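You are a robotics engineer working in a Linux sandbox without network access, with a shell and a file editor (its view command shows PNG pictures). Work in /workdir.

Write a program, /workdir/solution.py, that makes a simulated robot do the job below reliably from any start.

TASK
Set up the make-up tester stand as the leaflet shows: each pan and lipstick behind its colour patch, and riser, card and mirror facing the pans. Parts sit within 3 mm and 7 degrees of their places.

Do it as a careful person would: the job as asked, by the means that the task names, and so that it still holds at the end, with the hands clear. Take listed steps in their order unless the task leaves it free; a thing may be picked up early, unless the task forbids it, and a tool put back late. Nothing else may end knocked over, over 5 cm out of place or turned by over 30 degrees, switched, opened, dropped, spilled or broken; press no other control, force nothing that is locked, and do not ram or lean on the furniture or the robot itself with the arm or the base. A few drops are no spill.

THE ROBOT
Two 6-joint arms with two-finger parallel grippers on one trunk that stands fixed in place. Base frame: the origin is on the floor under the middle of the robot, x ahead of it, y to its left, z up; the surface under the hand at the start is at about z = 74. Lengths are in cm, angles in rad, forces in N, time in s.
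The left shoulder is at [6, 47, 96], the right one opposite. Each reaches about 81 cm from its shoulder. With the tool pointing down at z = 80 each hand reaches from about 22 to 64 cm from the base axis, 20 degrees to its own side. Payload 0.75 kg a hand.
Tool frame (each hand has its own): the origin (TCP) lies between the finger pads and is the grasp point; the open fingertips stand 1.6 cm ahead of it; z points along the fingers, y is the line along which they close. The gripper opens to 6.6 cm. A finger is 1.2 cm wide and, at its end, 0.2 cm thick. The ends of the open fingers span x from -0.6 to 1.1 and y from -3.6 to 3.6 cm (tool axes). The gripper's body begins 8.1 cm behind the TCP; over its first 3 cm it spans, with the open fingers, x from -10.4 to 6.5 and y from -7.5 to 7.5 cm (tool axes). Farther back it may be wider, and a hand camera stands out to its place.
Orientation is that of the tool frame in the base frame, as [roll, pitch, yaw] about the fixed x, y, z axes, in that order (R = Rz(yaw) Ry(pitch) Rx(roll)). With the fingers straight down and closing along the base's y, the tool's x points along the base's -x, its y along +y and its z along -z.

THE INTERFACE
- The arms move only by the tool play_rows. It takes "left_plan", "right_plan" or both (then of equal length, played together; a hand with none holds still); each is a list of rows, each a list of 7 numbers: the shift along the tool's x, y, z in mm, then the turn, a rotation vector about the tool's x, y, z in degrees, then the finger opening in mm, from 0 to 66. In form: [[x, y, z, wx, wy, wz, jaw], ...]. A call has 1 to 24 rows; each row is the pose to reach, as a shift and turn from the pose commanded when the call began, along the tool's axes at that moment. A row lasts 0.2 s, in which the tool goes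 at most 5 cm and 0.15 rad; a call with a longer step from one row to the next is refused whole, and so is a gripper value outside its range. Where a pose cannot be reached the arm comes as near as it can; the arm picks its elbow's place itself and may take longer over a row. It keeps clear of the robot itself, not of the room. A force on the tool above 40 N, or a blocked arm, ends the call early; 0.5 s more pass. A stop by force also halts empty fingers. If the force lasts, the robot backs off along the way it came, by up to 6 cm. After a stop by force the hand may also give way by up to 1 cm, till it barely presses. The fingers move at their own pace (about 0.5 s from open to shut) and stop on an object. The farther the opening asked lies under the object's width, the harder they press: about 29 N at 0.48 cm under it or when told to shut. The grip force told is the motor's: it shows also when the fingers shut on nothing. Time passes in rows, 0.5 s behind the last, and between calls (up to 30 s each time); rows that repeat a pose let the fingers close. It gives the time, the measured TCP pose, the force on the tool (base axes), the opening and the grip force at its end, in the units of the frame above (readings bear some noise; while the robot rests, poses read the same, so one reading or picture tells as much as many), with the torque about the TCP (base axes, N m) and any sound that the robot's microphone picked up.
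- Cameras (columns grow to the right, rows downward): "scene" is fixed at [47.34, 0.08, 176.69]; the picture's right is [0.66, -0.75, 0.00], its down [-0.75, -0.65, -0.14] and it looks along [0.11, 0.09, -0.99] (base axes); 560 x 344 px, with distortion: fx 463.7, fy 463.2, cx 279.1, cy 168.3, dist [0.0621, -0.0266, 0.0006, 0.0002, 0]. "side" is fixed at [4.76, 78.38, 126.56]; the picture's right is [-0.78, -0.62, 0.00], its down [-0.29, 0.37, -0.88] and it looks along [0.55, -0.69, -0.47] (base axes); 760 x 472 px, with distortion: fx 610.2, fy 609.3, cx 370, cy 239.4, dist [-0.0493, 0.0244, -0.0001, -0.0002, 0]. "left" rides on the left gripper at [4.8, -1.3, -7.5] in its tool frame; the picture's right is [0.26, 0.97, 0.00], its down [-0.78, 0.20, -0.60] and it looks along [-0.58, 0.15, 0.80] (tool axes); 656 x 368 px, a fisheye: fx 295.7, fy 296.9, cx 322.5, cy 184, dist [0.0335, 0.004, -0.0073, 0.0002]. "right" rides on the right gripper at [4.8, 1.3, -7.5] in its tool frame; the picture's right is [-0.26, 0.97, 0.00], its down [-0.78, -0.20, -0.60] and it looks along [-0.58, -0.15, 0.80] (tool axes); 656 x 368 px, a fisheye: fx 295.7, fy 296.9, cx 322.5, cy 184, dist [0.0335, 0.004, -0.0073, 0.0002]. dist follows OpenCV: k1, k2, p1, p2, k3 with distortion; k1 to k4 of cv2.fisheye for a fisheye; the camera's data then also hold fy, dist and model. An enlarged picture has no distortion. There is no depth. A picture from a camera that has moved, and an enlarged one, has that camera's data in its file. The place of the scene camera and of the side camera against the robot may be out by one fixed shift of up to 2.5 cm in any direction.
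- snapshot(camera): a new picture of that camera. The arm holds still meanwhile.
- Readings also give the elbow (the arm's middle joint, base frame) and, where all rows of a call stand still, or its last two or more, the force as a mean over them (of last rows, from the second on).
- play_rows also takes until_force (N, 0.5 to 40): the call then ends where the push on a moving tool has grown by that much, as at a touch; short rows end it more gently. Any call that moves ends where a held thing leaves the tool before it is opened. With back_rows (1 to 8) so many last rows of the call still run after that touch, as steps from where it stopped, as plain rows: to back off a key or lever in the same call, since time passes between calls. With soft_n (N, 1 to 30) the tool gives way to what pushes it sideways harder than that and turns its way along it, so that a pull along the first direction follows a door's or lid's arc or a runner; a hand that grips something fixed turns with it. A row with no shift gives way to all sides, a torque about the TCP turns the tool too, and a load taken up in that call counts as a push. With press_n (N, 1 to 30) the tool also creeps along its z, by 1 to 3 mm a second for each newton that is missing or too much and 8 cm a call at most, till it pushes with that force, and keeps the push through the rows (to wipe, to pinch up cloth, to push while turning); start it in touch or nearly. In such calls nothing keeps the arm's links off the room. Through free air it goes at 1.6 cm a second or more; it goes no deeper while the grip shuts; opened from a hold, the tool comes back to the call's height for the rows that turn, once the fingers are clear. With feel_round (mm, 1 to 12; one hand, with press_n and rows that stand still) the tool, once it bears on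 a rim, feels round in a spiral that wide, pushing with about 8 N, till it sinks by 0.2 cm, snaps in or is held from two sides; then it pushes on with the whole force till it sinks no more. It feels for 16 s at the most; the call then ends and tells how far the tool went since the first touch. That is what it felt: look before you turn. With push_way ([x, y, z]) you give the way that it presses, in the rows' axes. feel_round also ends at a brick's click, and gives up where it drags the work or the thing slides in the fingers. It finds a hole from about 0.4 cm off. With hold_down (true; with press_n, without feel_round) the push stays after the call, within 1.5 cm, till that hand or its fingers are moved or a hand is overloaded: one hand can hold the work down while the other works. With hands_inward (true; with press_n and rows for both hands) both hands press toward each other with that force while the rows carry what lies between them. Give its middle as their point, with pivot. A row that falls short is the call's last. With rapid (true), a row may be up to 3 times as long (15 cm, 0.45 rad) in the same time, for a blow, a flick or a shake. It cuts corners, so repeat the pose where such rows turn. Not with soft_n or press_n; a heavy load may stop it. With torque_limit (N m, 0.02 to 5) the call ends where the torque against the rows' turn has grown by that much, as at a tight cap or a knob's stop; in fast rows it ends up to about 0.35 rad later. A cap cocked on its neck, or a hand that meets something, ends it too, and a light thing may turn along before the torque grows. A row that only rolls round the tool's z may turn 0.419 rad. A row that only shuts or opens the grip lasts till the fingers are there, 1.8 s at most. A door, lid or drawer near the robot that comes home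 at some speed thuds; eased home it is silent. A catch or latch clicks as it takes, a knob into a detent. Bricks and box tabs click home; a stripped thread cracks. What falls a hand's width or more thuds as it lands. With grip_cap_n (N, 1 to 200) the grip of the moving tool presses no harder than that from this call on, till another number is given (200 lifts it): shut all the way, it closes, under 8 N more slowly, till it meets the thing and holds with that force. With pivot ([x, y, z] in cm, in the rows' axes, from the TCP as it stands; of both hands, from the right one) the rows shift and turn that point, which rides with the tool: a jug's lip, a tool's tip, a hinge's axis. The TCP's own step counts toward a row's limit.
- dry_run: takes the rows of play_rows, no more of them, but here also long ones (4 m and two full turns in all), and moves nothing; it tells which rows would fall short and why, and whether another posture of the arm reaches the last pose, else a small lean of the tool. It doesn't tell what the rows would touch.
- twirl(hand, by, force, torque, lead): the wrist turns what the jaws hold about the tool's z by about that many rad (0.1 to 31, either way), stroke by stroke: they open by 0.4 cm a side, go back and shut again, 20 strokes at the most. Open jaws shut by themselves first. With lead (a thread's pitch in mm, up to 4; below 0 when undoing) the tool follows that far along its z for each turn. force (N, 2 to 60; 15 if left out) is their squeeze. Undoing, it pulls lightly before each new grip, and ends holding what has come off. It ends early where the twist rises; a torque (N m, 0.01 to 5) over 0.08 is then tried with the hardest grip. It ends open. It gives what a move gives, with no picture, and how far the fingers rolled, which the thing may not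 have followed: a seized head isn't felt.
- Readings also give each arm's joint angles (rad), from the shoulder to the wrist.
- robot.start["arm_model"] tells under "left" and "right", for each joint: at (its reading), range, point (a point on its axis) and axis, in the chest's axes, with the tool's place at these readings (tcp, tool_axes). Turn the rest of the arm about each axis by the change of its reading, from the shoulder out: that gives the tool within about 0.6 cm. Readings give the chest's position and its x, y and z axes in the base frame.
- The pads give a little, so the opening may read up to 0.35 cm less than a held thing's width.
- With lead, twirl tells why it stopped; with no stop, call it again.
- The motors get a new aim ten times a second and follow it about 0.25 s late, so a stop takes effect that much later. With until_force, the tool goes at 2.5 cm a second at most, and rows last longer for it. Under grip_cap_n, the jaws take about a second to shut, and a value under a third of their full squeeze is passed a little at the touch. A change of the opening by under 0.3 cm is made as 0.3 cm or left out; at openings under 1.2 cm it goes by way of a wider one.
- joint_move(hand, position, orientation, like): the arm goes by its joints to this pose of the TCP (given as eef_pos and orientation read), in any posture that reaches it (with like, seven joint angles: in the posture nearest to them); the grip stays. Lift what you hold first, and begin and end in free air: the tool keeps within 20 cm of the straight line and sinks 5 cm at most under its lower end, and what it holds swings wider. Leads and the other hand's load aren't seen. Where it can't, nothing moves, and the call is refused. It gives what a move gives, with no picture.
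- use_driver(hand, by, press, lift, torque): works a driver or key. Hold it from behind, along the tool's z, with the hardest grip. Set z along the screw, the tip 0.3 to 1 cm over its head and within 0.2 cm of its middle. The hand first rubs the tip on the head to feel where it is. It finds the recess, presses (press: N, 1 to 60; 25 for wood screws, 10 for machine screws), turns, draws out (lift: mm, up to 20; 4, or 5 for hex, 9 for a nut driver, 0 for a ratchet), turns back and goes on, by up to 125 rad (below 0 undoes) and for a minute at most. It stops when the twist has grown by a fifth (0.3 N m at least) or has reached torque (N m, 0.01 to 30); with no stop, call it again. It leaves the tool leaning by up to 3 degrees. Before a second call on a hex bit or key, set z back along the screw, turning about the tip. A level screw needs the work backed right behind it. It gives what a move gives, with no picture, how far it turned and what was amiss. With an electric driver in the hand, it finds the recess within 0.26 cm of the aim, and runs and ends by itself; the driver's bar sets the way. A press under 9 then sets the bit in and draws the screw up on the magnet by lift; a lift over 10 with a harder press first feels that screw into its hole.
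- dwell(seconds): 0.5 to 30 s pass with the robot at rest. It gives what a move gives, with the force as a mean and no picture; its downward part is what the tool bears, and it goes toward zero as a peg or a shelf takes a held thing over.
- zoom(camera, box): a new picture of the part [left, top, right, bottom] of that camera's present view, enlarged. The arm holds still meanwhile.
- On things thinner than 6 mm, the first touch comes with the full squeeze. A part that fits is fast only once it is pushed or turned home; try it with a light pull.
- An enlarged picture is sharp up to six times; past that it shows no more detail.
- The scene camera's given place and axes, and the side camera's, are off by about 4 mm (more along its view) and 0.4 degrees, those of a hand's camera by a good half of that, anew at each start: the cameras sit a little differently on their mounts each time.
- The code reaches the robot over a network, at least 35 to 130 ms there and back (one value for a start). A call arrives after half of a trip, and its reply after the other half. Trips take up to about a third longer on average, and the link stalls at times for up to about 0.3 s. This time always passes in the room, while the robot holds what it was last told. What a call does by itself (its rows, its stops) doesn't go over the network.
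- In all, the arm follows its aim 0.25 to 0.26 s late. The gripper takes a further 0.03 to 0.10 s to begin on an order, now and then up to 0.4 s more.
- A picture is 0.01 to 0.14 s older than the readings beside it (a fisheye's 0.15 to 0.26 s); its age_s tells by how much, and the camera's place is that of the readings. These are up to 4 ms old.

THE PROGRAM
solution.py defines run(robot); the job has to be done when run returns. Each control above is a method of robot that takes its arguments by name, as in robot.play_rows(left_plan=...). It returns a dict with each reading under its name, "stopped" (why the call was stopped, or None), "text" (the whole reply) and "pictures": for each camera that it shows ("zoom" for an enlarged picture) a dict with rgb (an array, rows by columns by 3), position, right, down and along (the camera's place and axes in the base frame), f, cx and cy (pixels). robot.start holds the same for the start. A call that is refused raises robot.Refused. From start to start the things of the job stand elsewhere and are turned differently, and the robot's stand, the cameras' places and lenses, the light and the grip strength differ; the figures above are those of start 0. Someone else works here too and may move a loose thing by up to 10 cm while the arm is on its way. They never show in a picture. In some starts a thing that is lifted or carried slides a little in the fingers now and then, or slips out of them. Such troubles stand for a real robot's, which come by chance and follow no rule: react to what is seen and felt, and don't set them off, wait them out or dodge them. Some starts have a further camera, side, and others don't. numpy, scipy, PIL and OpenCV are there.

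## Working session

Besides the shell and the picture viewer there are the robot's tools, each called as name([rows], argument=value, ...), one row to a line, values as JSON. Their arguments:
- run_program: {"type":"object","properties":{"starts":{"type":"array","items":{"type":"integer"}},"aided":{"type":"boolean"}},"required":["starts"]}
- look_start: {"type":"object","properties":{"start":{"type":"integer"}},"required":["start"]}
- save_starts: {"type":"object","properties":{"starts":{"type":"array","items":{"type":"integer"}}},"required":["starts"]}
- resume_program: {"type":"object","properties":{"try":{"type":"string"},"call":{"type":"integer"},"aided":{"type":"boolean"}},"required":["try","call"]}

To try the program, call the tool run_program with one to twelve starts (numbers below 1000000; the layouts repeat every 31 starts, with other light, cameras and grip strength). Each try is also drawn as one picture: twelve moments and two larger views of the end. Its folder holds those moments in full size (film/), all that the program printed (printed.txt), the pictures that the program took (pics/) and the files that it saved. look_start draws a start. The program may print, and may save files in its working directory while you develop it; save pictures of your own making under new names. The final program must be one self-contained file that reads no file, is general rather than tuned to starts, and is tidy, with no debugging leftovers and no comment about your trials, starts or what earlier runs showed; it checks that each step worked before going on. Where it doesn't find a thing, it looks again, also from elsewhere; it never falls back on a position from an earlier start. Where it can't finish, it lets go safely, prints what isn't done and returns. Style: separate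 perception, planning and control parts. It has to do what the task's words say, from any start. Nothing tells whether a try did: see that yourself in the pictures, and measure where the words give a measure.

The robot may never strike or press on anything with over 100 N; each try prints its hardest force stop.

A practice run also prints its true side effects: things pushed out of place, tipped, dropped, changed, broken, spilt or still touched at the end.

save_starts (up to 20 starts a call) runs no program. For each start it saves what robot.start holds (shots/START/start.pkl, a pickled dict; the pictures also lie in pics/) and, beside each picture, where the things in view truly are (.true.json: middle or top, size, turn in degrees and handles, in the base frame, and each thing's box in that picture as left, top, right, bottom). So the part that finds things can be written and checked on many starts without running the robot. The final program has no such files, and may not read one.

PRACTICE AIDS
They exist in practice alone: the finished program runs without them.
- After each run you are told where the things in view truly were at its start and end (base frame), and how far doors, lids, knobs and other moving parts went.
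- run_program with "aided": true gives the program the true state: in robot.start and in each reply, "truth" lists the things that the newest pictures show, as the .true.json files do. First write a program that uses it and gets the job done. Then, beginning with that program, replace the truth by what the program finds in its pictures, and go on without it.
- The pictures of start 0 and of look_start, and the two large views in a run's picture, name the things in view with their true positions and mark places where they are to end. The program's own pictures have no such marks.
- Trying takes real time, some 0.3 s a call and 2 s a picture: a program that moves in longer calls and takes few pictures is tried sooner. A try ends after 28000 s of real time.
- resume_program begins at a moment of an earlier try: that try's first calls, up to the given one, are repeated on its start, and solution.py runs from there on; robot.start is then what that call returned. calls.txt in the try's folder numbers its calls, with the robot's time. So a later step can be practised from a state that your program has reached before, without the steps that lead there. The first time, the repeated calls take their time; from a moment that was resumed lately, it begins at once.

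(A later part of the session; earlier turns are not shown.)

```bash
cd /workdir && ls src tmp | head -120 && wc -l src/*.py && df -h . | tail -1
```

```text
src:
p00_head.py
p10_geometry.py
p20_parts.py
p25_things.py
p30_vision.py
p35_survey.py
p38_look.py
p40_kinematics.py
p45_calibration.py
p50_planning.py
p60_control.py
p70_job.py

tmp:
D.pkl
__pycache__
arm0.py
b1.py
b2.py
bench.py
bench_new.pkl
bench_old.pkl
bundle0.pkl
bundle1.pkl
c1.py
c2.py
cd.py
cf.py
col.pkl
col.py
col2.py
col3.py
cs.py
ctl.py
cw.py
cy.py
d1.py
d2.py
dbg.py
dev.py
e.py
e1.pkl
e1.py
e2.py
e3.pkl
e3.py
e4.pkl
e4.py
e5.py
e6.py
e7.py
ed.py
ex.py
f1.py
feet.pkl
fr.py
full.py
geo.py
ins.py
k1.py
kin.py
lay.py
lf.py
lk.py
m.png
m1.png
mm.py
mont.py
off.py
ov.py
pl.py
pl2.py
pl_all.txt
po.py
pv.py
raw.py
rect.py
rect2.py
s1.py
s2.py
s3.py
s4.py
s5.py
s6.py
s7.py
scenes0.png
scenes1.png
scenes2.png
short.json
short.py
sl.py
sol.py
src_ctx10a
src_ctx10b
src_ctx5
src_ctx6
src_ctx8
src_ctx9
st1.pkl
st1.py
st2.py
st3.py
t.py
t1.py
t10.py
t11.py
t12.py
t13.py
t2.py
t2b.py
t3.py
t4.py
t5.py
t6.py
t7.py
t8.py
t9.py
v1.py
x1.py
    43 src/p00_head.py
   221 src/p10_geometry.py
   114 src/p20_parts.py
   270 src/p25_things.py
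   344 src/p30_vision.py
   168 src/p35_survey.py
   156 src/p38_look.py
    69 src/p40_kinematics.py
    89 src/p45_calibration.py
   329 src/p50_planning.py
   149 src/p60_control.py
   412 src/p70_job.py
  2364 total
/dev/vda        252G   19G   63G  23% /
```

```bash
cd /workdir && cat src/p35_survey.py
```

```text
WORK_AREA = np.array([(x, y, z) for x in (24, 84) for y in (-36, 60) for z in (TABLE_Z, TABLE_Z + 8)])
PERCHES = (0.8, 1.7, 2.7, 4.2)  # heights over the table at which a dropped part may come to rest on the base


def ring_round(footprint, count=32):
    """Points a little way round a footprint, level with its lowest one, and the outward direction at each."""
    rim = ConvexHull(np.vstack([footprint[:, :2] + step for step in circle(0.7, 8)]))
    rim = rim.points[np.r_[rim.vertices, rim.vertices[0]]]
    along = np.r_[0, np.cumsum(length(np.diff(rim, axis=0)))]
    ring = np.column_stack([np.interp(np.linspace(0, along[-1], count + 1), along, column) for column in rim.T])
    ring = np.insert(ring, 2, footprint[:, 2].min(), axis=1)
    return (ring[1:] + ring[:-1]) / 2, np.cross(unit(np.diff(ring, axis=0)), (0, 0, 1))


def promise(view, shape, pose, ring, others):
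    """How well the picture has a shape's colours, and table at the points ring, where nothing hides them."""
    (shown, fill), eye = filling(view, shape, pose, others), view.pose[:3, 3]
    free = view.shows(view.pixels(ring)) & (cast(eye, unit(ring - eye), [(shape, pose), *others])[0] > length(ring - eye))
    return (shown > 0.25) * fill * (view.has(ring[free], COLOUR_INDEX['table']).sum() + 0.7) / (free.sum() + 1)


def guesses(view, shape, rest, yaws, others):
    """The poses on the table, in the attitude rest, at which the picture best shows the shape's colours with table around."""
    rest = shifted(*-carry(rest, shape.solids[0].points.mean(0))[:2]) @ rest
    footprint, fillers, eye = carry(rest, shape.solids[0].points), carry(rest, shape.fillers[:40]), view.pose[:3, 3]
    size, (ring, outward) = length(footprint[:, :2]).max(), ring_round(footprint)
    frames = [turned('z', yaw) for yaw in yaws]
    sides = np.column_stack([circle(0.7, 8), np.full(8, 0.7)])
    colours = np.array([cast(80 * side, unit(fillers - 80 * side), [(shape, rest)])[1] for side in sides])
    commonest = np.array([[np.bincount(row).argmax()] for row in colours])

    step = 0.5 if size < 3 else 1.0
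    grid = np.mgrid[WORK_AREA[0, 0]:WORK_AREA[-1, 0]:step, WORK_AREA[0, 1]:WORK_AREA[-1, 1]:step].reshape(2, -1).T
    places = np.column_stack([grid, np.full(len(grid), TABLE_Z)])
    places = places[view.resolves(places, size)]
    chief = np.flatnonzero(np.bincount(colours.ravel()) > 0.1 * colours.size)
    likely = np.zeros(len(places), bool)
    for height in np.percentile(fillers[:, 2], (40,) if size < 3 else (15, 50, 90)):
        points = places + (0, 0, height)
        coloured = np.flatnonzero(np.max([view.has(points, colour) for colour in chief], axis=0) > 0.4)
        likely[coloured] |= cast(eye, unit(points[coloured] - eye), others)[0] > length(points[coloured] - eye)
    places, scores, poses = places[likely], [], []
    edges = np.random.default_rng(0).choice(np.flatnonzero(shape.outer < 0), 100)
    first, second = (normals[edges] @ rest[:3, :3].T for normals in (shape.first, shape.second))
    halo = carry(rest, shape.edge_points[edges]) + 0.5 * (first + second)
    for frame in frames:
        toward = unit(eye - places) @ frame[:3, :3]
        side = np.argmax(toward @ sides.T, axis=1)
        facing, rim = toward @ outward.T > -0.1, (toward @ first.T) * (toward @ second.T) < 0
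        bare = view.has(places[:, None] + carry(frame, ring), COLOUR_INDEX['table'])
        spill = view.has(places[:, None] + carry(frame, halo), commonest[side])
        scores.append(view.has(places[:, None] + carry(frame, fillers), colours[side]).mean(1) ** 2
                      * (0.3 + (bare * facing).sum(1) / facing.sum(1)) * (1 - (spill * rim).sum(1) / (rim.sum(1) + 1)) ** 2)
    scores = np.array(scores)
    while len(poses) < 8 + size ** 2 and scores.max(initial=0) > 0.04:
        turn, place = np.unravel_index(np.argmax(scores), scores.shape)
        frame = shifted(*places[place]) @ frames[turn]
        poses.append((scores[turn, place] * promise(view, shape, frame @ rest, carry(frame, ring), others) ** 2, frame @ rest))
        alike = np.abs(wrapped(yaws - yaws[turn])) < (95 if size < 3 else 25)
        scores[np.ix_(alike, length(places - places[place]) < 1.2 + 0.08 * size)] = 0
    poses.sort(key=lambda entry: -entry[0])
    return [pose for score, pose in poses[:int(5 + size ** 2 / 20)] if score > 0.0005]


def stands_free(view, fit, others):
    """Whether the picture shows the bare table round the foot of a fitted shape."""
    outline = visible_outline(view, fit.shape, fit.pose, others)
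    points = carry(fit.pose, outline.points + 0.6 * outline.outward)
    low = (points[:, 2] < TABLE_Z + 3.2) & (outline.outer == COLOUR_INDEX['table'])
    return view.has(points[low], COLOUR_INDEX['table']).sum() > 0.6 * low.sum()


def merit(fit):
    return fit.fill * (fit.share - 0.35) * fit.seen ** 0.3


def mix_ups(shape, period):
    """Steps to the poses that a fit is apt to confuse: slid along or reversed for a long shape, turned a little for a square one."""
    if shape.radius > 7:
        return [shifted(x=slide * shape.radius) @ turned('z', yaw) for slide in np.linspace(-0.45, 0.45, 7) for yaw in (0, 180)]
    return [turned('z', yaw) for yaw in (30, 60) if period == 90]


def search(view, scene, thing, riders=(), camera_spread=None):
    """The best fit of a thing, with all that sits in it, anywhere on the table that the view shows; or None.

    With camera_spread the view's pose is refined along with it.
    """
    def tried(pose):
        fit, view.pose = Fit(shape, pose, level_spread(pose, 1.5, 15)), start
        fit_shapes([view], [fit], [TABLE, *bodies], riders, camera_spread, searches)
        return fit, view.pose

    def refined(fit, camera):
        """Once more from there, with play for all that sits in the thing."""
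        view.pose, fits = camera, {thing: Fit(thing.shape, fit.pose, fit.spread)}
        for one in scene.load(thing):
            fits[one] = Fit(one.shape, fits[one.parent].pose @ one.offset, one.spread, fits[one.parent])
        fit_shapes([view], list(fits.values()), [TABLE, *bodies], riders, camera_spread, searches[-4:])
        whole = not any(one.gone for one in fits.values())
        return replace(pooled(list(fits.values())), shape=shape) if whole else fit, view.pose

    def by_merit(entries):
        return sorted(entries, key=lambda entry: -merit(entry[0]))

    shape, bodies, start = scene.assembly(thing), scene.bodies([thing, *scene.load(thing)]), view.pose
    hiding, small = [*bodies, *((rider, start @ pose) for rider, pose in riders)], shape.radius < SMALL
    searches = (12, 7, 4, 3) if small else FAR
    found = [] if thing.pose is None else [refined(*tried(thing.pose))]
    if not (found and found[0][0].share > 0.7):
        found = by_merit([*found, *(tried(pose) for rest in thing.rests for pose in guesses(view, shape, *rest, hiding))])
    if found and 0.3 < found[0][0].share < 0.8:
        found = by_merit([*found, *(tried(found[0][0].pose @ step) for step in mix_ups(shape, thing.period))])
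    if not small:
        found[:2] = [refined(*entry) if entry[0].share > 0.25 else entry for entry in found[:2]]
    rivals = [body for body in bodies if small or body[0].radius > SMALL]
    for fit, view.pose in by_merit(found):
        if fit.convincing and fit.in_view and (thing is scene.base or stands_free(view, fit, [TABLE, *hiding])
                                               and not any(clash(shape, fit.pose, *body) for body in rivals)):
            return fit
    view.pose = start
    return None


def search_seats(view, scene, thing, riders):
    """Notes a lost thing if the view shows it at one of its seats."""
    for seat in thing.seats:
        if thing.strayed and seat.host.pose is not None:
            fit = Fit(thing.shape, seat.pose, spread(0.3, 0.3, 0.3, 3, 3, 3))
            fit_shapes([view], [fit], [TABLE, *scene.bodies([thing])], riders, searches=NEAR)
            if fit.convincing and fit.in_view:
                thing.put(fit.pose, seat.host)


def search_perches(view, scene, part, riders):
    """Notes a dropped part if the view shows it lying on other things, and not just as well on the table."""
    plain, bodies, fits = search(view, scene, part, riders), scene.bodies(), []
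    if plain and plain.share > 0.8:
        return
    hiding = [*bodies, *((rider, view.pose @ pose) for rider, pose in riders)]
    novel = unexplained(view, [TABLE, *hiding])
    for (rest, yaws), height in itertools.product(part.rests, PERCHES):
        for pose in guesses(novel, part.shape, shifted(z=height) @ rest, yaws, hiding)[:3]:
            fits.append(Fit(part.shape, pose, askew_spread(part.shape, 0.6, 12)))
            fit_shapes([view], fits[-1:], [TABLE, *bodies], riders, searches=FAR)
    for fit in sorted(fits, key=merit, reverse=True):
        gap = min(gap_between(part.shape, fit.pose, *body) for body in bodies)
        if fit.convincing and fit.in_view and abs(gap) < 0.7 and not (plain and fit.share < plain.share + 0.1):
            scene.settle(part, fit.pose, perched=True)
            return


def search_all(view, scene, riders=()):
    """Notes every missing thing that the view shows: the larger first, and among equals the most convincing."""
    for thing in scene.missing:
        search_seats(view, scene, thing, riders)
        if thing.pose is None and thing.dropped and not thing.sought:
            search_perches(view, scene, thing, riders)
    for size in sorted({round(thing.shape.radius) for thing in scene.missing}, reverse=True):
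        fits = {thing: fit for thing in scene.missing
                if round(thing.shape.radius) == size and (fit := search(view, scene, thing, riders))}
        for thing in sorted(fits, key=lambda thing: -merit(fits[thing])):
            clashes = any(clash(thing.shape, fits[thing].pose, *body) for body in scene.bodies())
            fit = search(view, scene, thing, riders) if clashes else fits[thing]
            if fit:
                scene.settle(thing, fit.pose)
```

```bash
cd /workdir && cat src/p25_things.py; cat tmp/x8.py
```

```text
SMALL = 5.0  # the radius of the largest thing that may be mistaken for a piece of another


def clash(*bodies):
    return gap_between(*bodies) < -0.4


class Thing:
    """Something in the room. It lies at offset from its parent: another thing, an arm, or None for the world.

    credit counts the views that bore it out there since it was found, less those that did not.
    One that is perched has dropped onto other things, and may lie askew.
    """
    done, strayed, dropped, perched, seats, stand, fallen = False, False, False, False, (), None, None

    def __init__(self, name, shape, period=360, parent=None, offset=None):
        self.name, self.shape, self.period = name, shape, period
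        self.parent, self.offset = parent, offset
        self.doubt, self.play, self.yaws = 0.1, 2, np.arange(0, period, 15 if shape.radius < SMALL else 7.5)
        self.credit, self.sought, self.front_evidence, self.lost_at = 0, False, 0.0, None

    @property
    def pose(self):
        if self.parent is None:
            return self.offset
        return None if self.parent.pose is None else self.parent.pose @ self.offset

    def put(self, pose, parent=None):
        self.parent, self.offset = parent, pose if parent is None else inverse(parent.pose) @ pose
        self.perched &= parent is None

    def lose(self):
        self.dropped |= self.parent is not None
        self.strayed |= self.credit > 0 or self.dropped
        self.lost_at, self.parent, self.offset, self.sought = self.place, None, None, False

    @property
    def place(self):
        """Where it is, or was last known to be."""
        return self.root.lost_at if self.pose is None else self.pose[:3, 3]

    @property
    def expected(self):
        """The pose from which a fit starts."""
        return self.pose

    @property
    def root(self):
        """The thing that stands on the table and bears this one."""
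        return self.parent.root if isinstance(self.parent, Thing) else self

    @property
    def spread(self):
        """How far it may lie on its parent from where it is known, in its own axes. In a hole it may lean by play."""
        turn = math.degrees(self.doubt / max(self.shape.radius, 3))
        if self.perched:
            return askew_spread(self.shape, self.doubt, turn + 1)
        if self.parent is None:
            return level_spread(self.pose, self.doubt, turn)
        return spread(self.doubt, self.doubt, 0.07, self.play, 1.5, max(turn, 1.5) * (self.period > 45))

    @property
    def rests(self):
        """Each attitude in which it may be on the table, with the yaws to try; one that was lost may have fallen."""
        toppled = self.fallen is not None and (self.strayed or self.stand is not None)
        return [(np.eye(4), self.yaws)] * (self.stand is None) + [(self.fallen, np.arange(0, 360, 8))] * toppled

    @property
    def turns(self):
        """The turns after which it looks the same."""
        return [turned('z', yaw) for yaw in range(0, 360, self.period)]


@dataclass(eq=False)
class Seat:
    """A place for a part: a pose in the axes of host, or of the world if that is None, sunk in by depth.

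    slant tells by how many degrees the part is meant to lean there, within the play of its hole.
    """
    host: Thing
    offset: np.ndarray
    depth: float = 0.0
    slant: float = 0.0

    @property
    def pose(self):
        return self.offset if self.host is None else self.host.pose @ self.offset

    def turned(self, turn):
        return Seat(self.host, self.offset @ turn, self.depth)

    def slanted(self, degrees):
        return Seat(self.host, self.offset @ turned('x', degrees), self.depth, abs(degrees))

    def raised(self, height):
        """The part's pose when drawn up by height: along its own axis out of a hole, straight up off a top."""
        return self.pose @ shifted(z=height) if self.depth else shifted(z=height) @ self.pose


@dataclass(eq=False)
class Grasp:
    """A pose of the tool in a part's axes, and the part's width there.

    A part beyond an upright grasp is approached with a lean (degrees about its x) and tipped toward the robot.
    With a grasp that has a righting, the part cannot be stood up: it is let go in that attitude and tips onto its foot.
    """
    pose: np.ndarray
    width: float
    cost: float
    lean: float = 0.0
    righting: np.ndarray = None

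    @property
    def opening(self):
        """How wide the fingers are on their way in."""
        return min(self.width + 2 + 4.4 * abs(math.sin(math.radians(self.lean))), WIDEST)

    def entry(self):
        """The tool's pose in the axes of the part before that is tipped."""
        return turned_about(carry(self.pose, FINGERTIP), 'x', self.lean) @ self.pose

    def tipping(self):
        return turned_about((0, -2 * np.sign(self.lean), -0.6), 'x', 0.62 * self.lean)


def grasp_at(tip, heading, tilt, width, cost):
    """The fingertips at tip, closing across heading and pointing along it by tilt from straight down."""
    pose = shifted(*tip) @ turned('z', heading) @ turned('y', 180 - tilt) @ shifted(*-FINGERTIP)
    return Grasp(pose, width, cost)


def low_grasps(height, width, tilts, best_tilt, headings=(0,), cost=0.0):
    """Grasps on a part's upright axis with the fingers' lowest corner at height."""
    return [grasp_at((0, 0, height + 0.5 * abs(math.sin(math.radians(tilt)))), heading, tilt, width,
                     cost + abs(tilt - best_tilt) / 40 + 0.5 * (tilt < 0)) for heading in headings for tilt in tilts]


def riser_grasps():
    """By its front and back or, if it lies on one of these, by its top and bottom."""
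    return low_grasps(1.0, 3.4, range(-45, 46, 5), 10, (0, 180)) + [
        Grasp(inverse(shifted(y=-1.39 * side) @ lying(1.7, 90 * side)) @ grasp.pose, grasp.width, grasp.cost,
              righting=turned_about((0, 1.7 * side, 0), 'x', -36 * side))
        for side in (-1, 1) for grasp in low_grasps(1.8, 2.78, range(-30, 31, 10), 0, (0, 180))]


def lipstick_grasps():
    """By the flats of its case or, where there is no room for that, from any side by its round collar."""
    return low_grasps(2.3, 1.86, range(-40, 61, 5), 25) + low_grasps(4.7, 1.47, range(0, 71, 10), 25, range(0, 90, 15), 4)


def card_grasps():
    upright = [grasp_at((x, 0, z), heading, tilt, 0.3, abs(x) / 12 + (11.5 - z) / 10 + abs(tilt) / 120)
               for x in (-4.5, -2.5, 0, 2.5, 4.5) for z in (11.5, 9.0) for heading in (0, 180) for tilt in range(-90, 91, 15)]
    return upright + [Grasp(grasp.pose, grasp.width, grasp.cost + 0.5 + abs(lean) / 15, lean)
                      for grasp in upright if carry(grasp.pose, FINGERTIP)[2] > 11 and grasp.pose[2, 2] < -0.6
                      for lean in range(-42, 43, 7) if lean]


def mirror_grasps():
    on_stem = [grasp_at((0, 0, z), heading, tilt, 0.8, abs(tilt - 45) / 60 + abs(z - 5) / 5)
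               for z in (4, 5, 6) for heading in (0, 90, 180, 270) for tilt in (-75, -60, -45, *range(35, 90, 7))]
    on_disc = [grasp_at(carry(turned('z', heading) @ turned('y', -tilt), (0, 0, 0.8)) + (0, 0, 9.9), heading, tilt,
                        0.65, 0.5 + abs(tilt) / 120) for heading in (0, 180) for tilt in range(-90, 91, 15)]
    return on_stem + on_disc


def brush_grasps(width):
    return [grasp_at((0, 0, z), 0, tilt, width, abs(tilt - 40) / 60 + abs(z - 5) / 6 + 0.5 * (tilt < 0))
            for z in (4, 5, 6, 7.3) for tilt in (-60, -45, *range(30, 80, 6))]


def lying(height, lean=90):
    """The attitude of a part that has fallen on its back."""
    return shifted(z=height) @ turned('x', -lean)


class Part(Thing):
    """A thing that belongs at the seat home. One that cannot stand alone waits at the seat stand."""

    def __init__(self, name, shape, period, grasps, home, stand=None, fallen=None):
        super().__init__(name, shape, period, *((stand.host, stand.offset) if stand else ()))
        self.grasps, self.home, self.stand, self.fallen = grasps, home, stand, fallen
        self.seats = [seat for seat in (home, stand) if seat]
        self.slants, self.failed, self.seated = (0,), set(), None

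    def lose(self):
        super().lose()
        self.seated = None

    @property
    def done(self):
        return self.seated is not None and self.parent is self.home.host

    @property
    def expected(self):
        return rigid(self.pose[:3, :3], self.seated.pose[:3, 3]) if self.done else self.pose

    @property
    def seat(self):
        """Where it rests now."""
        depth = max([seat.depth for seat in self.seats if seat.host is self.parent], default=0)
        return Seat(self.parent, self.offset, depth)


class Scene:
    """All things of the job, with the parts in the leaflet's order."""

    def __init__(self):
        base, leaflet = Thing('base', base_shape()), Thing('leaflet', leaflet_shape())
        holder, foot = Thing('holder', holder_shape()), Thing('foot', foot_shape())
        pans = [Part(f'{colour} pan', pan_shape(colour), 90, low_grasps(0.62, 2.67, range(-25, 41, 5), 15),
                     Seat(base, shifted(x, y, PLATE_TOP - 0.5), 0.5))
                for y, colours in PAN_ROWS for x, colour in reversed(list(zip(COLUMNS, colours)))]
        riser = Part('riser', riser_shape(), 360, riser_grasps(), Seat(base, shifted(*RISER_AT, PLATE_TOP), 0.8), fallen=lying(1.7))
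        card = Part('card', card_shape(), 360, card_grasps(), Seat(base, shifted(*SLOT_AT, 1.75), 1.25),
                    Seat(foot, shifted(0, 0, 0.6), 1.8))
        lipsticks = [Part(f'{colour} lipstick', lipstick_shape(colour), 90, lipstick_grasps(),
                          Seat(riser, shifted(x - RISER_AT[0], 0, 1.38), 1.4), fallen=lying(0.93))
                     for x, colour in reversed(list(zip(COLUMNS, LIPSTICK_ROW)))]
        mirror = Part('mirror', mirror_shape(), 360, mirror_grasps(), Seat(base, shifted(*SOCKET_AT, 1.8), 1.77),
                      Seat(holder, shifted(4.7, 0, 0.4), 2.6), lying(0.4))
        brushes = [Part('big brush', big_brush_shape(), 18, brush_grasps(1.2), Seat(base, shifted(*BIG_TUBE_AT, PLATE_TOP), 2.6),
                        Seat(holder, shifted(-5.5, 0, 0.4), 2.6), lying(0.6, 86.7)),
                   Part('slim brush', slim_brush_shape(), 18, brush_grasps(0.76), Seat(base, shifted(*SMALL_TUBE_AT, PLATE_TOP), 2.6),
                        Seat(holder, shifted(-1.0, 0, 0.4), 2.6), lying(0.38))]
        base.doubt, leaflet.yaws, card.play, card.slants = 0, np.arange(-105, -74, 5), 4, range(-9, 10, 3)
        self.base, self.leaflet, self.riser, self.card, self.trodden = base, leaflet, riser, card, {}
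        self.parts = [*pans, riser, card, *lipsticks, mirror, *brushes]
        self.things = [base, leaflet, holder, foot, *self.parts]

    @property
    def missing(self):
        return [thing for thing in self.things if thing.parent is None and thing.pose is None]

    def settle(self, thing, pose, perched=False):
        """Notes that a thing stands on the table at pose: there is table under it, and no small thing in its way."""
        for other in self.standing([thing]):
            if other.parent is None and other.shape.radius < SMALL and clash(thing.shape, pose, other.shape, other.pose):
                other.lose()
        thing.put(pose)
        thing.perched = perched
        thing.doubt, thing.credit = 0.6 * (thing is not self.base), math.inf if thing in (self.base, self.leaflet) else 0
        for one in (thing, *self.load(thing)):
            one.front_evidence = 0.0
        self.trodden[thing] = carry(pose, thing.shape.solids[0].points)[:, :2]

    def load(self, thing):
        """All things that sit in this one."""
        return [one for child in self.things if child.parent is thing for one in (child, *self.load(child))]

    def assembly(self, thing):
        """The shape of a thing together with all that sits in it."""
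        solids, marks = list(thing.shape.solids), list(thing.shape.marks)
        for child in self.things:
            if child.parent is thing:
                inner = self.assembly(child)
                solids += [solid.moved(child.offset) for solid in inner.solids]
                marks += [mark.moved(child.offset) for mark in inner.marks]
        return thing.shape if len(solids) == len(thing.shape.solids) else Shape(solids, marks)

    def standing(self, without=()):
        """The things whose place is known and that no hand holds."""
        return [thing for thing in self.things if thing not in without and thing.pose is not None and thing.root.parent is None]

    def bodies(self, without=()):
        return [(thing.shape, thing.pose) for thing in self.standing(without)]


import sys; sys.path.insert(0,'/workdir/tmp')
from off import *
from x6 import upgraded
for run,st,n0,ns in ((28,82,210,(222,224,227,230,424)),(30,103,209,(226,228,230))):
  for n in ns:
    sc=freshscene(run,st,n0); r,v,b=getview(run,st,n); R=sc.riser; R.dropped=True; R.lose(); t=time.time()
    search_all(v,sc,ridersof(v,b))
    if R.pose is None: print(n,'none'); continue
    z0=R.pose[:3,2].round(1); check_fronts(v,sc,[R],b); print(n,R.perched,carry(R.pose,R.shape.middle).round(1),z0,R.pose[:3,2].round(1),R.pose[:3,1].round(1),round(R.front_evidence,2),f'{time.time()-t:.1f}s')
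    if n==222:
        job=upgraded(jobat(run,st,n0)); t=time.time(); c,steps=plan(sc,R,job.arms); print(c,[(s.arm.name,s.grasp.width,round(s.cost,2),s.seat.pose[:3,3].round(1),s.tools[0][:3,2].round(2)) for s in steps],time.time()-t)
```

```bash
cd /workdir && cat src/p38_look.py; cat src/p20_parts.py
```

```text
def mount_from_fingers(picture, told_tool, opening):
    """The pose of a hand's camera in the axes of its fingers, from their outline in its picture."""
    view = View(picture)
    view.pose = inverse(told_tool) @ view.pose
    fit_shapes([view], [Fit(finger_shape(opening), np.eye(4))], camera_spread=spread(0.2, 0.2, 0.3, 0.2, 0.2, 0.2),
               searches=(16, 10, 6, 3, 3))
    return view.pose


def riders_of(arm):
    """The arm's hand and load in the axes of its camera."""
    to_camera = inverse(arm.pose @ arm.mount)
    return [(shape, to_camera @ pose) for shape, pose in arm.bodies()]


def camera_play(arm):
    return moved_spread(arm.calibration.spread(), inverse(arm.mount))


def in_sight(view, thing):
    points = carry(inverse(view.pose) @ thing.pose, thing.shape.fillers)
    return (view.shows(view.lens(points)) & (points[:, 2] > 1)).any()


def anchor(view, arm, scene):
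    """Finds the base in the arm's view and calibrates the arm on it; if the arm is calibrated, the base may have been moved."""
    base = scene.base
    fit = search(view, scene, base, riders_of(arm), camera_play(arm))
    if fit is None:
        return False
    if base.pose is None or arm.anchored and length(six_of(inverse(base.pose) @ fit.pose) * (1, 1, 1, 20, 20, 20)) > 3.5:
        scene.settle(base, fit.pose)
    elif arm.anchored:
        arm.calibration.distrust()
    elif abs(wrapped(yaw_of(fit.pose) - yaw_of(base.pose))) > 90:
        base.put(base.pose @ turned('z', 180))
    arm.anchored = True
    arm.calibration.learn_pose(base.pose @ inverse(fit.pose) @ view.pose @ inverse(arm.mount))
    view.pose = arm.pose @ arm.mount
    return True


def locked(fits, scene):
    """Whether the base, with all that sits in it, shows where the fits have it."""
    return scene.base in fits and pooled([fit for thing, fit in fits.items() if thing.root is scene.base]).share > 0.48


def adrift(fits, scene):
    """Whether much of the base should show, and does not."""
    return scene.base in fits and fits[scene.base].seen > 150 and not locked(fits, scene)


def align(view, arm, scene, others=(), searches=NEAR):
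    """Brings the arm's calibration and all standing things in its view up to date; gives the fit of each."""
    def fitted(widths, latitude):
        view.pose, fits = arm.pose @ arm.mount, {}
        for thing in scene.standing():
            if any(in_sight(view, one) for one in (thing, *scene.load(thing))):
                fits[thing] = Fit(thing.shape, thing.expected, thing.spread, fits.get(thing.parent))
        steps, covariance = fit_shapes([view], list(fits.values()), [TABLE, *others], riders_of(arm), latitude * camera_play(arm), widths)
        return fits, view.pose, latitude * steps, latitude ** 2 * covariance

    result = fitted(searches, 1)
    if adrift(result[0], scene) and locked((wider := fitted(FARTHEST, 2))[0], scene):
        result = wider
    fits, found, steps, covariance = result
    if any(fit.good for fit in fits.values()) and not adrift(fits, scene):
        arm.calibration.learn(steps, covariance, found @ inverse(arm.mount))
    view.pose = arm.pose @ arm.mount
    for thing, fit in fits.items():
        if thing is not scene.base and any(fits[one].good for one in (thing, *scene.load(thing)) if one in fits):
            pose = (thing.parent.pose @ inverse(fit.carrier.pose) if thing.parent else view.pose @ inverse(found)) @ fit.pose
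            thing.put(pose if thing.parent or thing.perched else levelled(pose, fit.pose), thing.parent)
            thing.doubt = min(thing.doubt, 0.3)
    return fits


def review(view, scene, fits, riders):
    """Gives up the loose things that the view does not bear out, and seeks anew those whose load it does not show."""
    for thing, fit in fits.items():
        if thing in scene.standing() and thing.parent is None and thing is not scene.base \
                and view.resolves(fit.pose[:3, 3], thing.shape.radius):
            load = [fits[one] for one in scene.load(thing) if one in fits]
            whole = pooled([fit, *load])
            if fit.in_view and (fit.convincing or whole.convincing):
                thing.credit += thing.credit < 3
            elif fit.in_view and max(fit.share, whole.share) < (0.45 if thing.credit else 0.7):
                thing.credit -= 1
            if thing.credit < 0 or fit.in_view and fit.gone and not whole.good:
                thing.lose()
            elif load and pooled(load).in_view and pooled(load).gone and (again := search(view, scene, thing, riders)):
                scene.settle(thing, again.pose)


def check_fronts(view, scene, things, others):
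    """Gathers evidence on which way the things face that look alike from both sides but for their print.

    Of a riser that has toppled, it matters instead which way its holes face.
    """
    for thing in things:
        if thing.shape.marks and thing in scene.standing() and not thing.done:
            match, axis = (hole_match, 'y') if thing is scene.riser and lean_of(thing.pose) > 45 else (print_match, 'z')
            around, flip = [*scene.bodies([thing]), *others], turned_about(thing.shape.middle, axis, 180)
            thing.front_evidence += match(view, thing.shape, thing.pose, around) - match(view, thing.shape, thing.pose @ flip, around)
            if thing.front_evidence < -0.2:
                thing.offset, thing.front_evidence = thing.offset @ flip, -thing.front_evidence


def fit_part(views, part, play, others, enough=0.42):
    """Finds a part that may be off by play, given in its own axes, in views whose poses are known.

    Where not enough of its outline shows there, it is sought farther off.
    """
    def tried(columns):
        for start in (0, *np.kron(np.eye(columns.shape[1]), [[3.5], [-3.5]])):
            fit = Fit(part.shape, part.pose, columns)
            fit_shapes(views, [fit], [TABLE, *others], searches=searches, start=start)
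            yield fit
            if fit.share > max(enough, 0.85 - 0.5 * fit.fill):
                return

    searches = (22, 12, 6, 3, 3) if part.shape.radius < 8 else (40, 22, 12, 6, 3, 3)
    fits = list(tried(play))
    if max(fit.share for fit in fits) < 0.42:
        fits += [fit for fit in tried(3 * play) if fit.convincing]
    fit = max(fits, key=lambda one: merit(one) + 0.1 * (one is fits[0]))
    if fit.good:
        part.put(fit.pose, part.parent)
    return fit


def check_seat(views, scene, part, others):
    """Judges from these views whether a part that was let go at its place sits there; if not, it counts as not done."""
    if not (part.done and views):
        return
    part.doubt, others = 0.1, [*scene.bodies([part]), *others]
    seated = Fit(part.shape, part.expected, part.spread)
    fit_shapes(views, [seated], [TABLE, *others], searches=(6, 4, 3))
    part.put(seated.pose, part.parent)
    free = fit_part(views, part, spread(0.15, 0.15, 0.2, 3, 3, 3 * (part.period > 45)), others)
    miss = inverse(part.seated.pose) @ free.pose
    print('   left', part.name, miss[:3, 3].round(2), np.degrees(vector_of(miss)).round(1), f'{free.share:.2f} {free.fill:.2f} / {seated.share:.2f} {seated.fill:.2f}')  # dev
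    astray = length(miss[:2, 3]) > 0.45 or miss[2, 3] > 0.35 or length(vector_of(miss)) > math.radians(9)
    if seated.gone and seated.fill < 0.18 and seated.in_view and not free.good:
        part.lose()
    elif astray and free.convincing and (free.share > seated.share + 0.15 or seated.share > 0.75):
        part.seated = None
    elif astray:
        part.put(seated.pose, part.parent)


def play_in_fingers(part):
    """How far a held part may have slid since it was last seen, in its own axes."""
    return moved_spread(spread(0.2, 0.04, 0.2, 0.7, 3, 0.7), inverse(part.offset) @ shifted(*FINGERTIP))


# ---------------------------------------------------------------------------
# The kit. A part's x runs to the right and its y to the back, as seen from its front.
# ---------------------------------------------------------------------------

PLATE_TOP = 1.6
COLUMNS = (-9.5, -5.5, -1.5, 2.5)
PAN_ROWS = ((-1.1, ('pink', 'purple', 'blue', 'green')), (-5.6, ('grey', 'gold', 'orange', 'brown')))
LIPSTICK_ROW = ('red', 'rose', 'orange', 'purple')
RISER_AT, SLOT_AT, SOCKET_AT = (-3.5, 3.5), (-3.5, 7.0), (8.6, 3.6)
BIG_TUBE_AT, SMALL_TUBE_AT = (6.8, -4.8), (10.3, -2.2)


def white_block(width, depth, low, high, at=(0, 0)):
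    """Only the top of a white block stands out; its sides fade into their shadow."""
    return block('white', width, depth, high - 0.02, high, at), block('shade', width, depth, low, high - 0.02, at, False)


def base_shape():
    solids = [*white_block(24, 16.4, 0, PLATE_TOP), *white_block(13, 1.5, PLATE_TOP, 3.0, SLOT_AT),
              block('brass', 2.35, 2.35, PLATE_TOP, 3.57, SOCKET_AT),
              lathed('brass', [(0.94, PLATE_TOP), (0.94, 4.2)], BIG_TUBE_AT),
              lathed('brass', [(0.74, PLATE_TOP), (0.74, 4.2)], SMALL_TUBE_AT)]
    solids += [lathed('brass', [(0.35, PLATE_TOP), (0.35, 2.2), (0.2, 2.4)], (RISER_AT[0] + side, RISER_AT[1]))
               for side in (-6, 6)]
    marks = [Mark(colour, 'white', rectangle(2.4, 0.55), shifted(x, y - 1.9, PLATE_TOP + 0.005))
             for y, colours in PAN_ROWS for x, colour in zip(COLUMNS, colours)]
    return Shape(solids, marks)


def pan_shape(colour):
    return Shape([block(colour, 2.67, 2.67, 0, 1.45)], step=0.12)


def lipstick_shape(colour):
    return Shape([block(colour, 1.86, 1.86, 0, 4.14), lathed('brass', [(0.735, 4.14), (0.735, 5.55)]),
                  lathed(colour, [(0.61, 5.55), (0.61, 6.3), (0.43, 7.0), (0.15, 7.3)])], step=0.15)


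def riser_shape():
    marks = [Mark(colour, 'black', rectangle(2.03, 1.15), shifted(x - RISER_AT[0], -1.705, 1.75) @ turned('x', 90))
             for x, colour in zip(COLUMNS, LIPSTICK_ROW)]
    return Shape([block('black', 16, 3.4, 0, 2.78)], marks)


def card_shape():
    corners = rectangle(12, 13) + (0, 6.5)
    prints = [('card', corners)]
    for colour, radius, middle in (('blush', 4.85, (-3.65, 1.65)), ('cream', 4.05, (4.05, 1.35))):
        blob = np.clip(circle(radius, 40) + middle, corners[0], corners[2])
        prints.append((colour, blob[ConvexHull(blob).vertices]))
    return Shape([block('white', 12, 0.3, 0, 13.4)],
                 [Mark(colour, 'white', outline, shifted(0, -0.155, 0.4) @ turned('x', 90)) for colour, outline in prints])


def mirror_shape():
    disc = [(x, side * 0.325, 9.9 + z) for side in (-1, 1) for x, z in circle(2.88, 32)]
    glass = Mark('glass', 'brass', circle(2.6, 32), shifted(0, -0.33, 9.9) @ turned('x', 90))
    return Shape([block('brass', 0.8, 0.8, 0, 7.05), Solid('brass', disc)], [glass], step=0.15)


def big_brush_shape():
    return Shape([lathed('pink', [(0.6, 0), (0.6, 7.8)]), lathed('brass', [(0.64, 7.8), (0.64, 9.8)]),
                  lathed('hair', [(0.64, 9.8), (1.14, 10.6), (1.27, 11.5), (1.0, 12.4), (0.3, 12.9)])], step=0.15)


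def slim_brush_shape():
    return Shape([lathed('petrol', [(0.38, 0), (0.38, 8.8)]), lathed('brass', [(0.43, 8.8), (0.43, 10.8)]),
                  lathed('hair', [(0.43, 10.8), (0.47, 11.6), (0.15, 12.5)])], step=0.15)


def holder_shape():
    return Shape([block('wood', 15.6, 3.96, 0, 3.0)])


def foot_shape():
    return Shape([block('wood', 10, 4, 0, 0.6), block('wood', 10, 1.6, 0.6, 2.4)])


def leaflet_shape():
    return Shape([block('white', 42, 0.3, low, high, (0, 0.15), high < 20).moved(turned('x', -15))
                  for low, high in ((0.1, 3), (3, 12), (12, 31.2))], step=0.5)


TABLE = (Shape([block('table', 200, 200, -3, 0, outlined=False)]), shifted(50, 0, TABLE_Z))
WALL = Shape([block('white', 120, 2, 0, 60, (0, 14.5), False)])
TRUNK = (Shape([block('black', 34, 130, 0, 11, outlined=False)]), shifted(2, 0, TABLE_Z))
FOREARM = Shape([block('black', 5.5, 5.5, -26, 2.5, outlined=False)])
SPOT = Shape([lathed('table', [(3.2, 0.5), (3.2, 4)], outlined=False)])
FINGERTIP, WIDEST = np.array([0.38, 0.0, 1.7]), 6.6


@functools.lru_cache(maxsize=2)
def palm_shape(side):
    """The gripper without its fingers, in the tool's axes; side is the sign of the camera's y."""
    return Shape([block('black', 5.4, 15, -11, -8.1, (0.15, 0), False),
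                  block('black', 2.8, 2.8, -9.7, -6.9, (5.3, 1.4 * side), False),
                  block('black', 5.6, 6, -14, -8.1, (-7.8, 0), False),
                  block('black', 10, 6, -14, -10, (-2, 0), False), block('black', 6, 6, -22, -11, outlined=False)])


@functools.lru_cache(maxsize=64)
def finger_shape(opening):
    """Both fingers in the tool's axes; only their wedges are outlined."""
    solids = []
    for side in (-1, 1):
        wedge = [(x, y, 1.7) for x in (-0.12, 0.88) for y in (0.027, 0.196)]
        wedge += [(x, y, -3.5) for x in (-1.22, 1.98) for y in (0.497, 2.27)]
        root = [(x, y, z) for x, z in ((-1.3, -3.4), (2.1, -3.4), (-2.2, -4.2), (2.95, -4.2), (-2.2, -8.1), (2.4, -8.1),
                                       (2.95, -5.4)) for y in (0.49, 2.55)]
        solids += [Solid('black', [(x, side * (opening / 2 + y), z) for x, y, z in corners], corners is wedge)
                   for corners in (wedge, root)]
    return Shape(solids, step=0.15)
```

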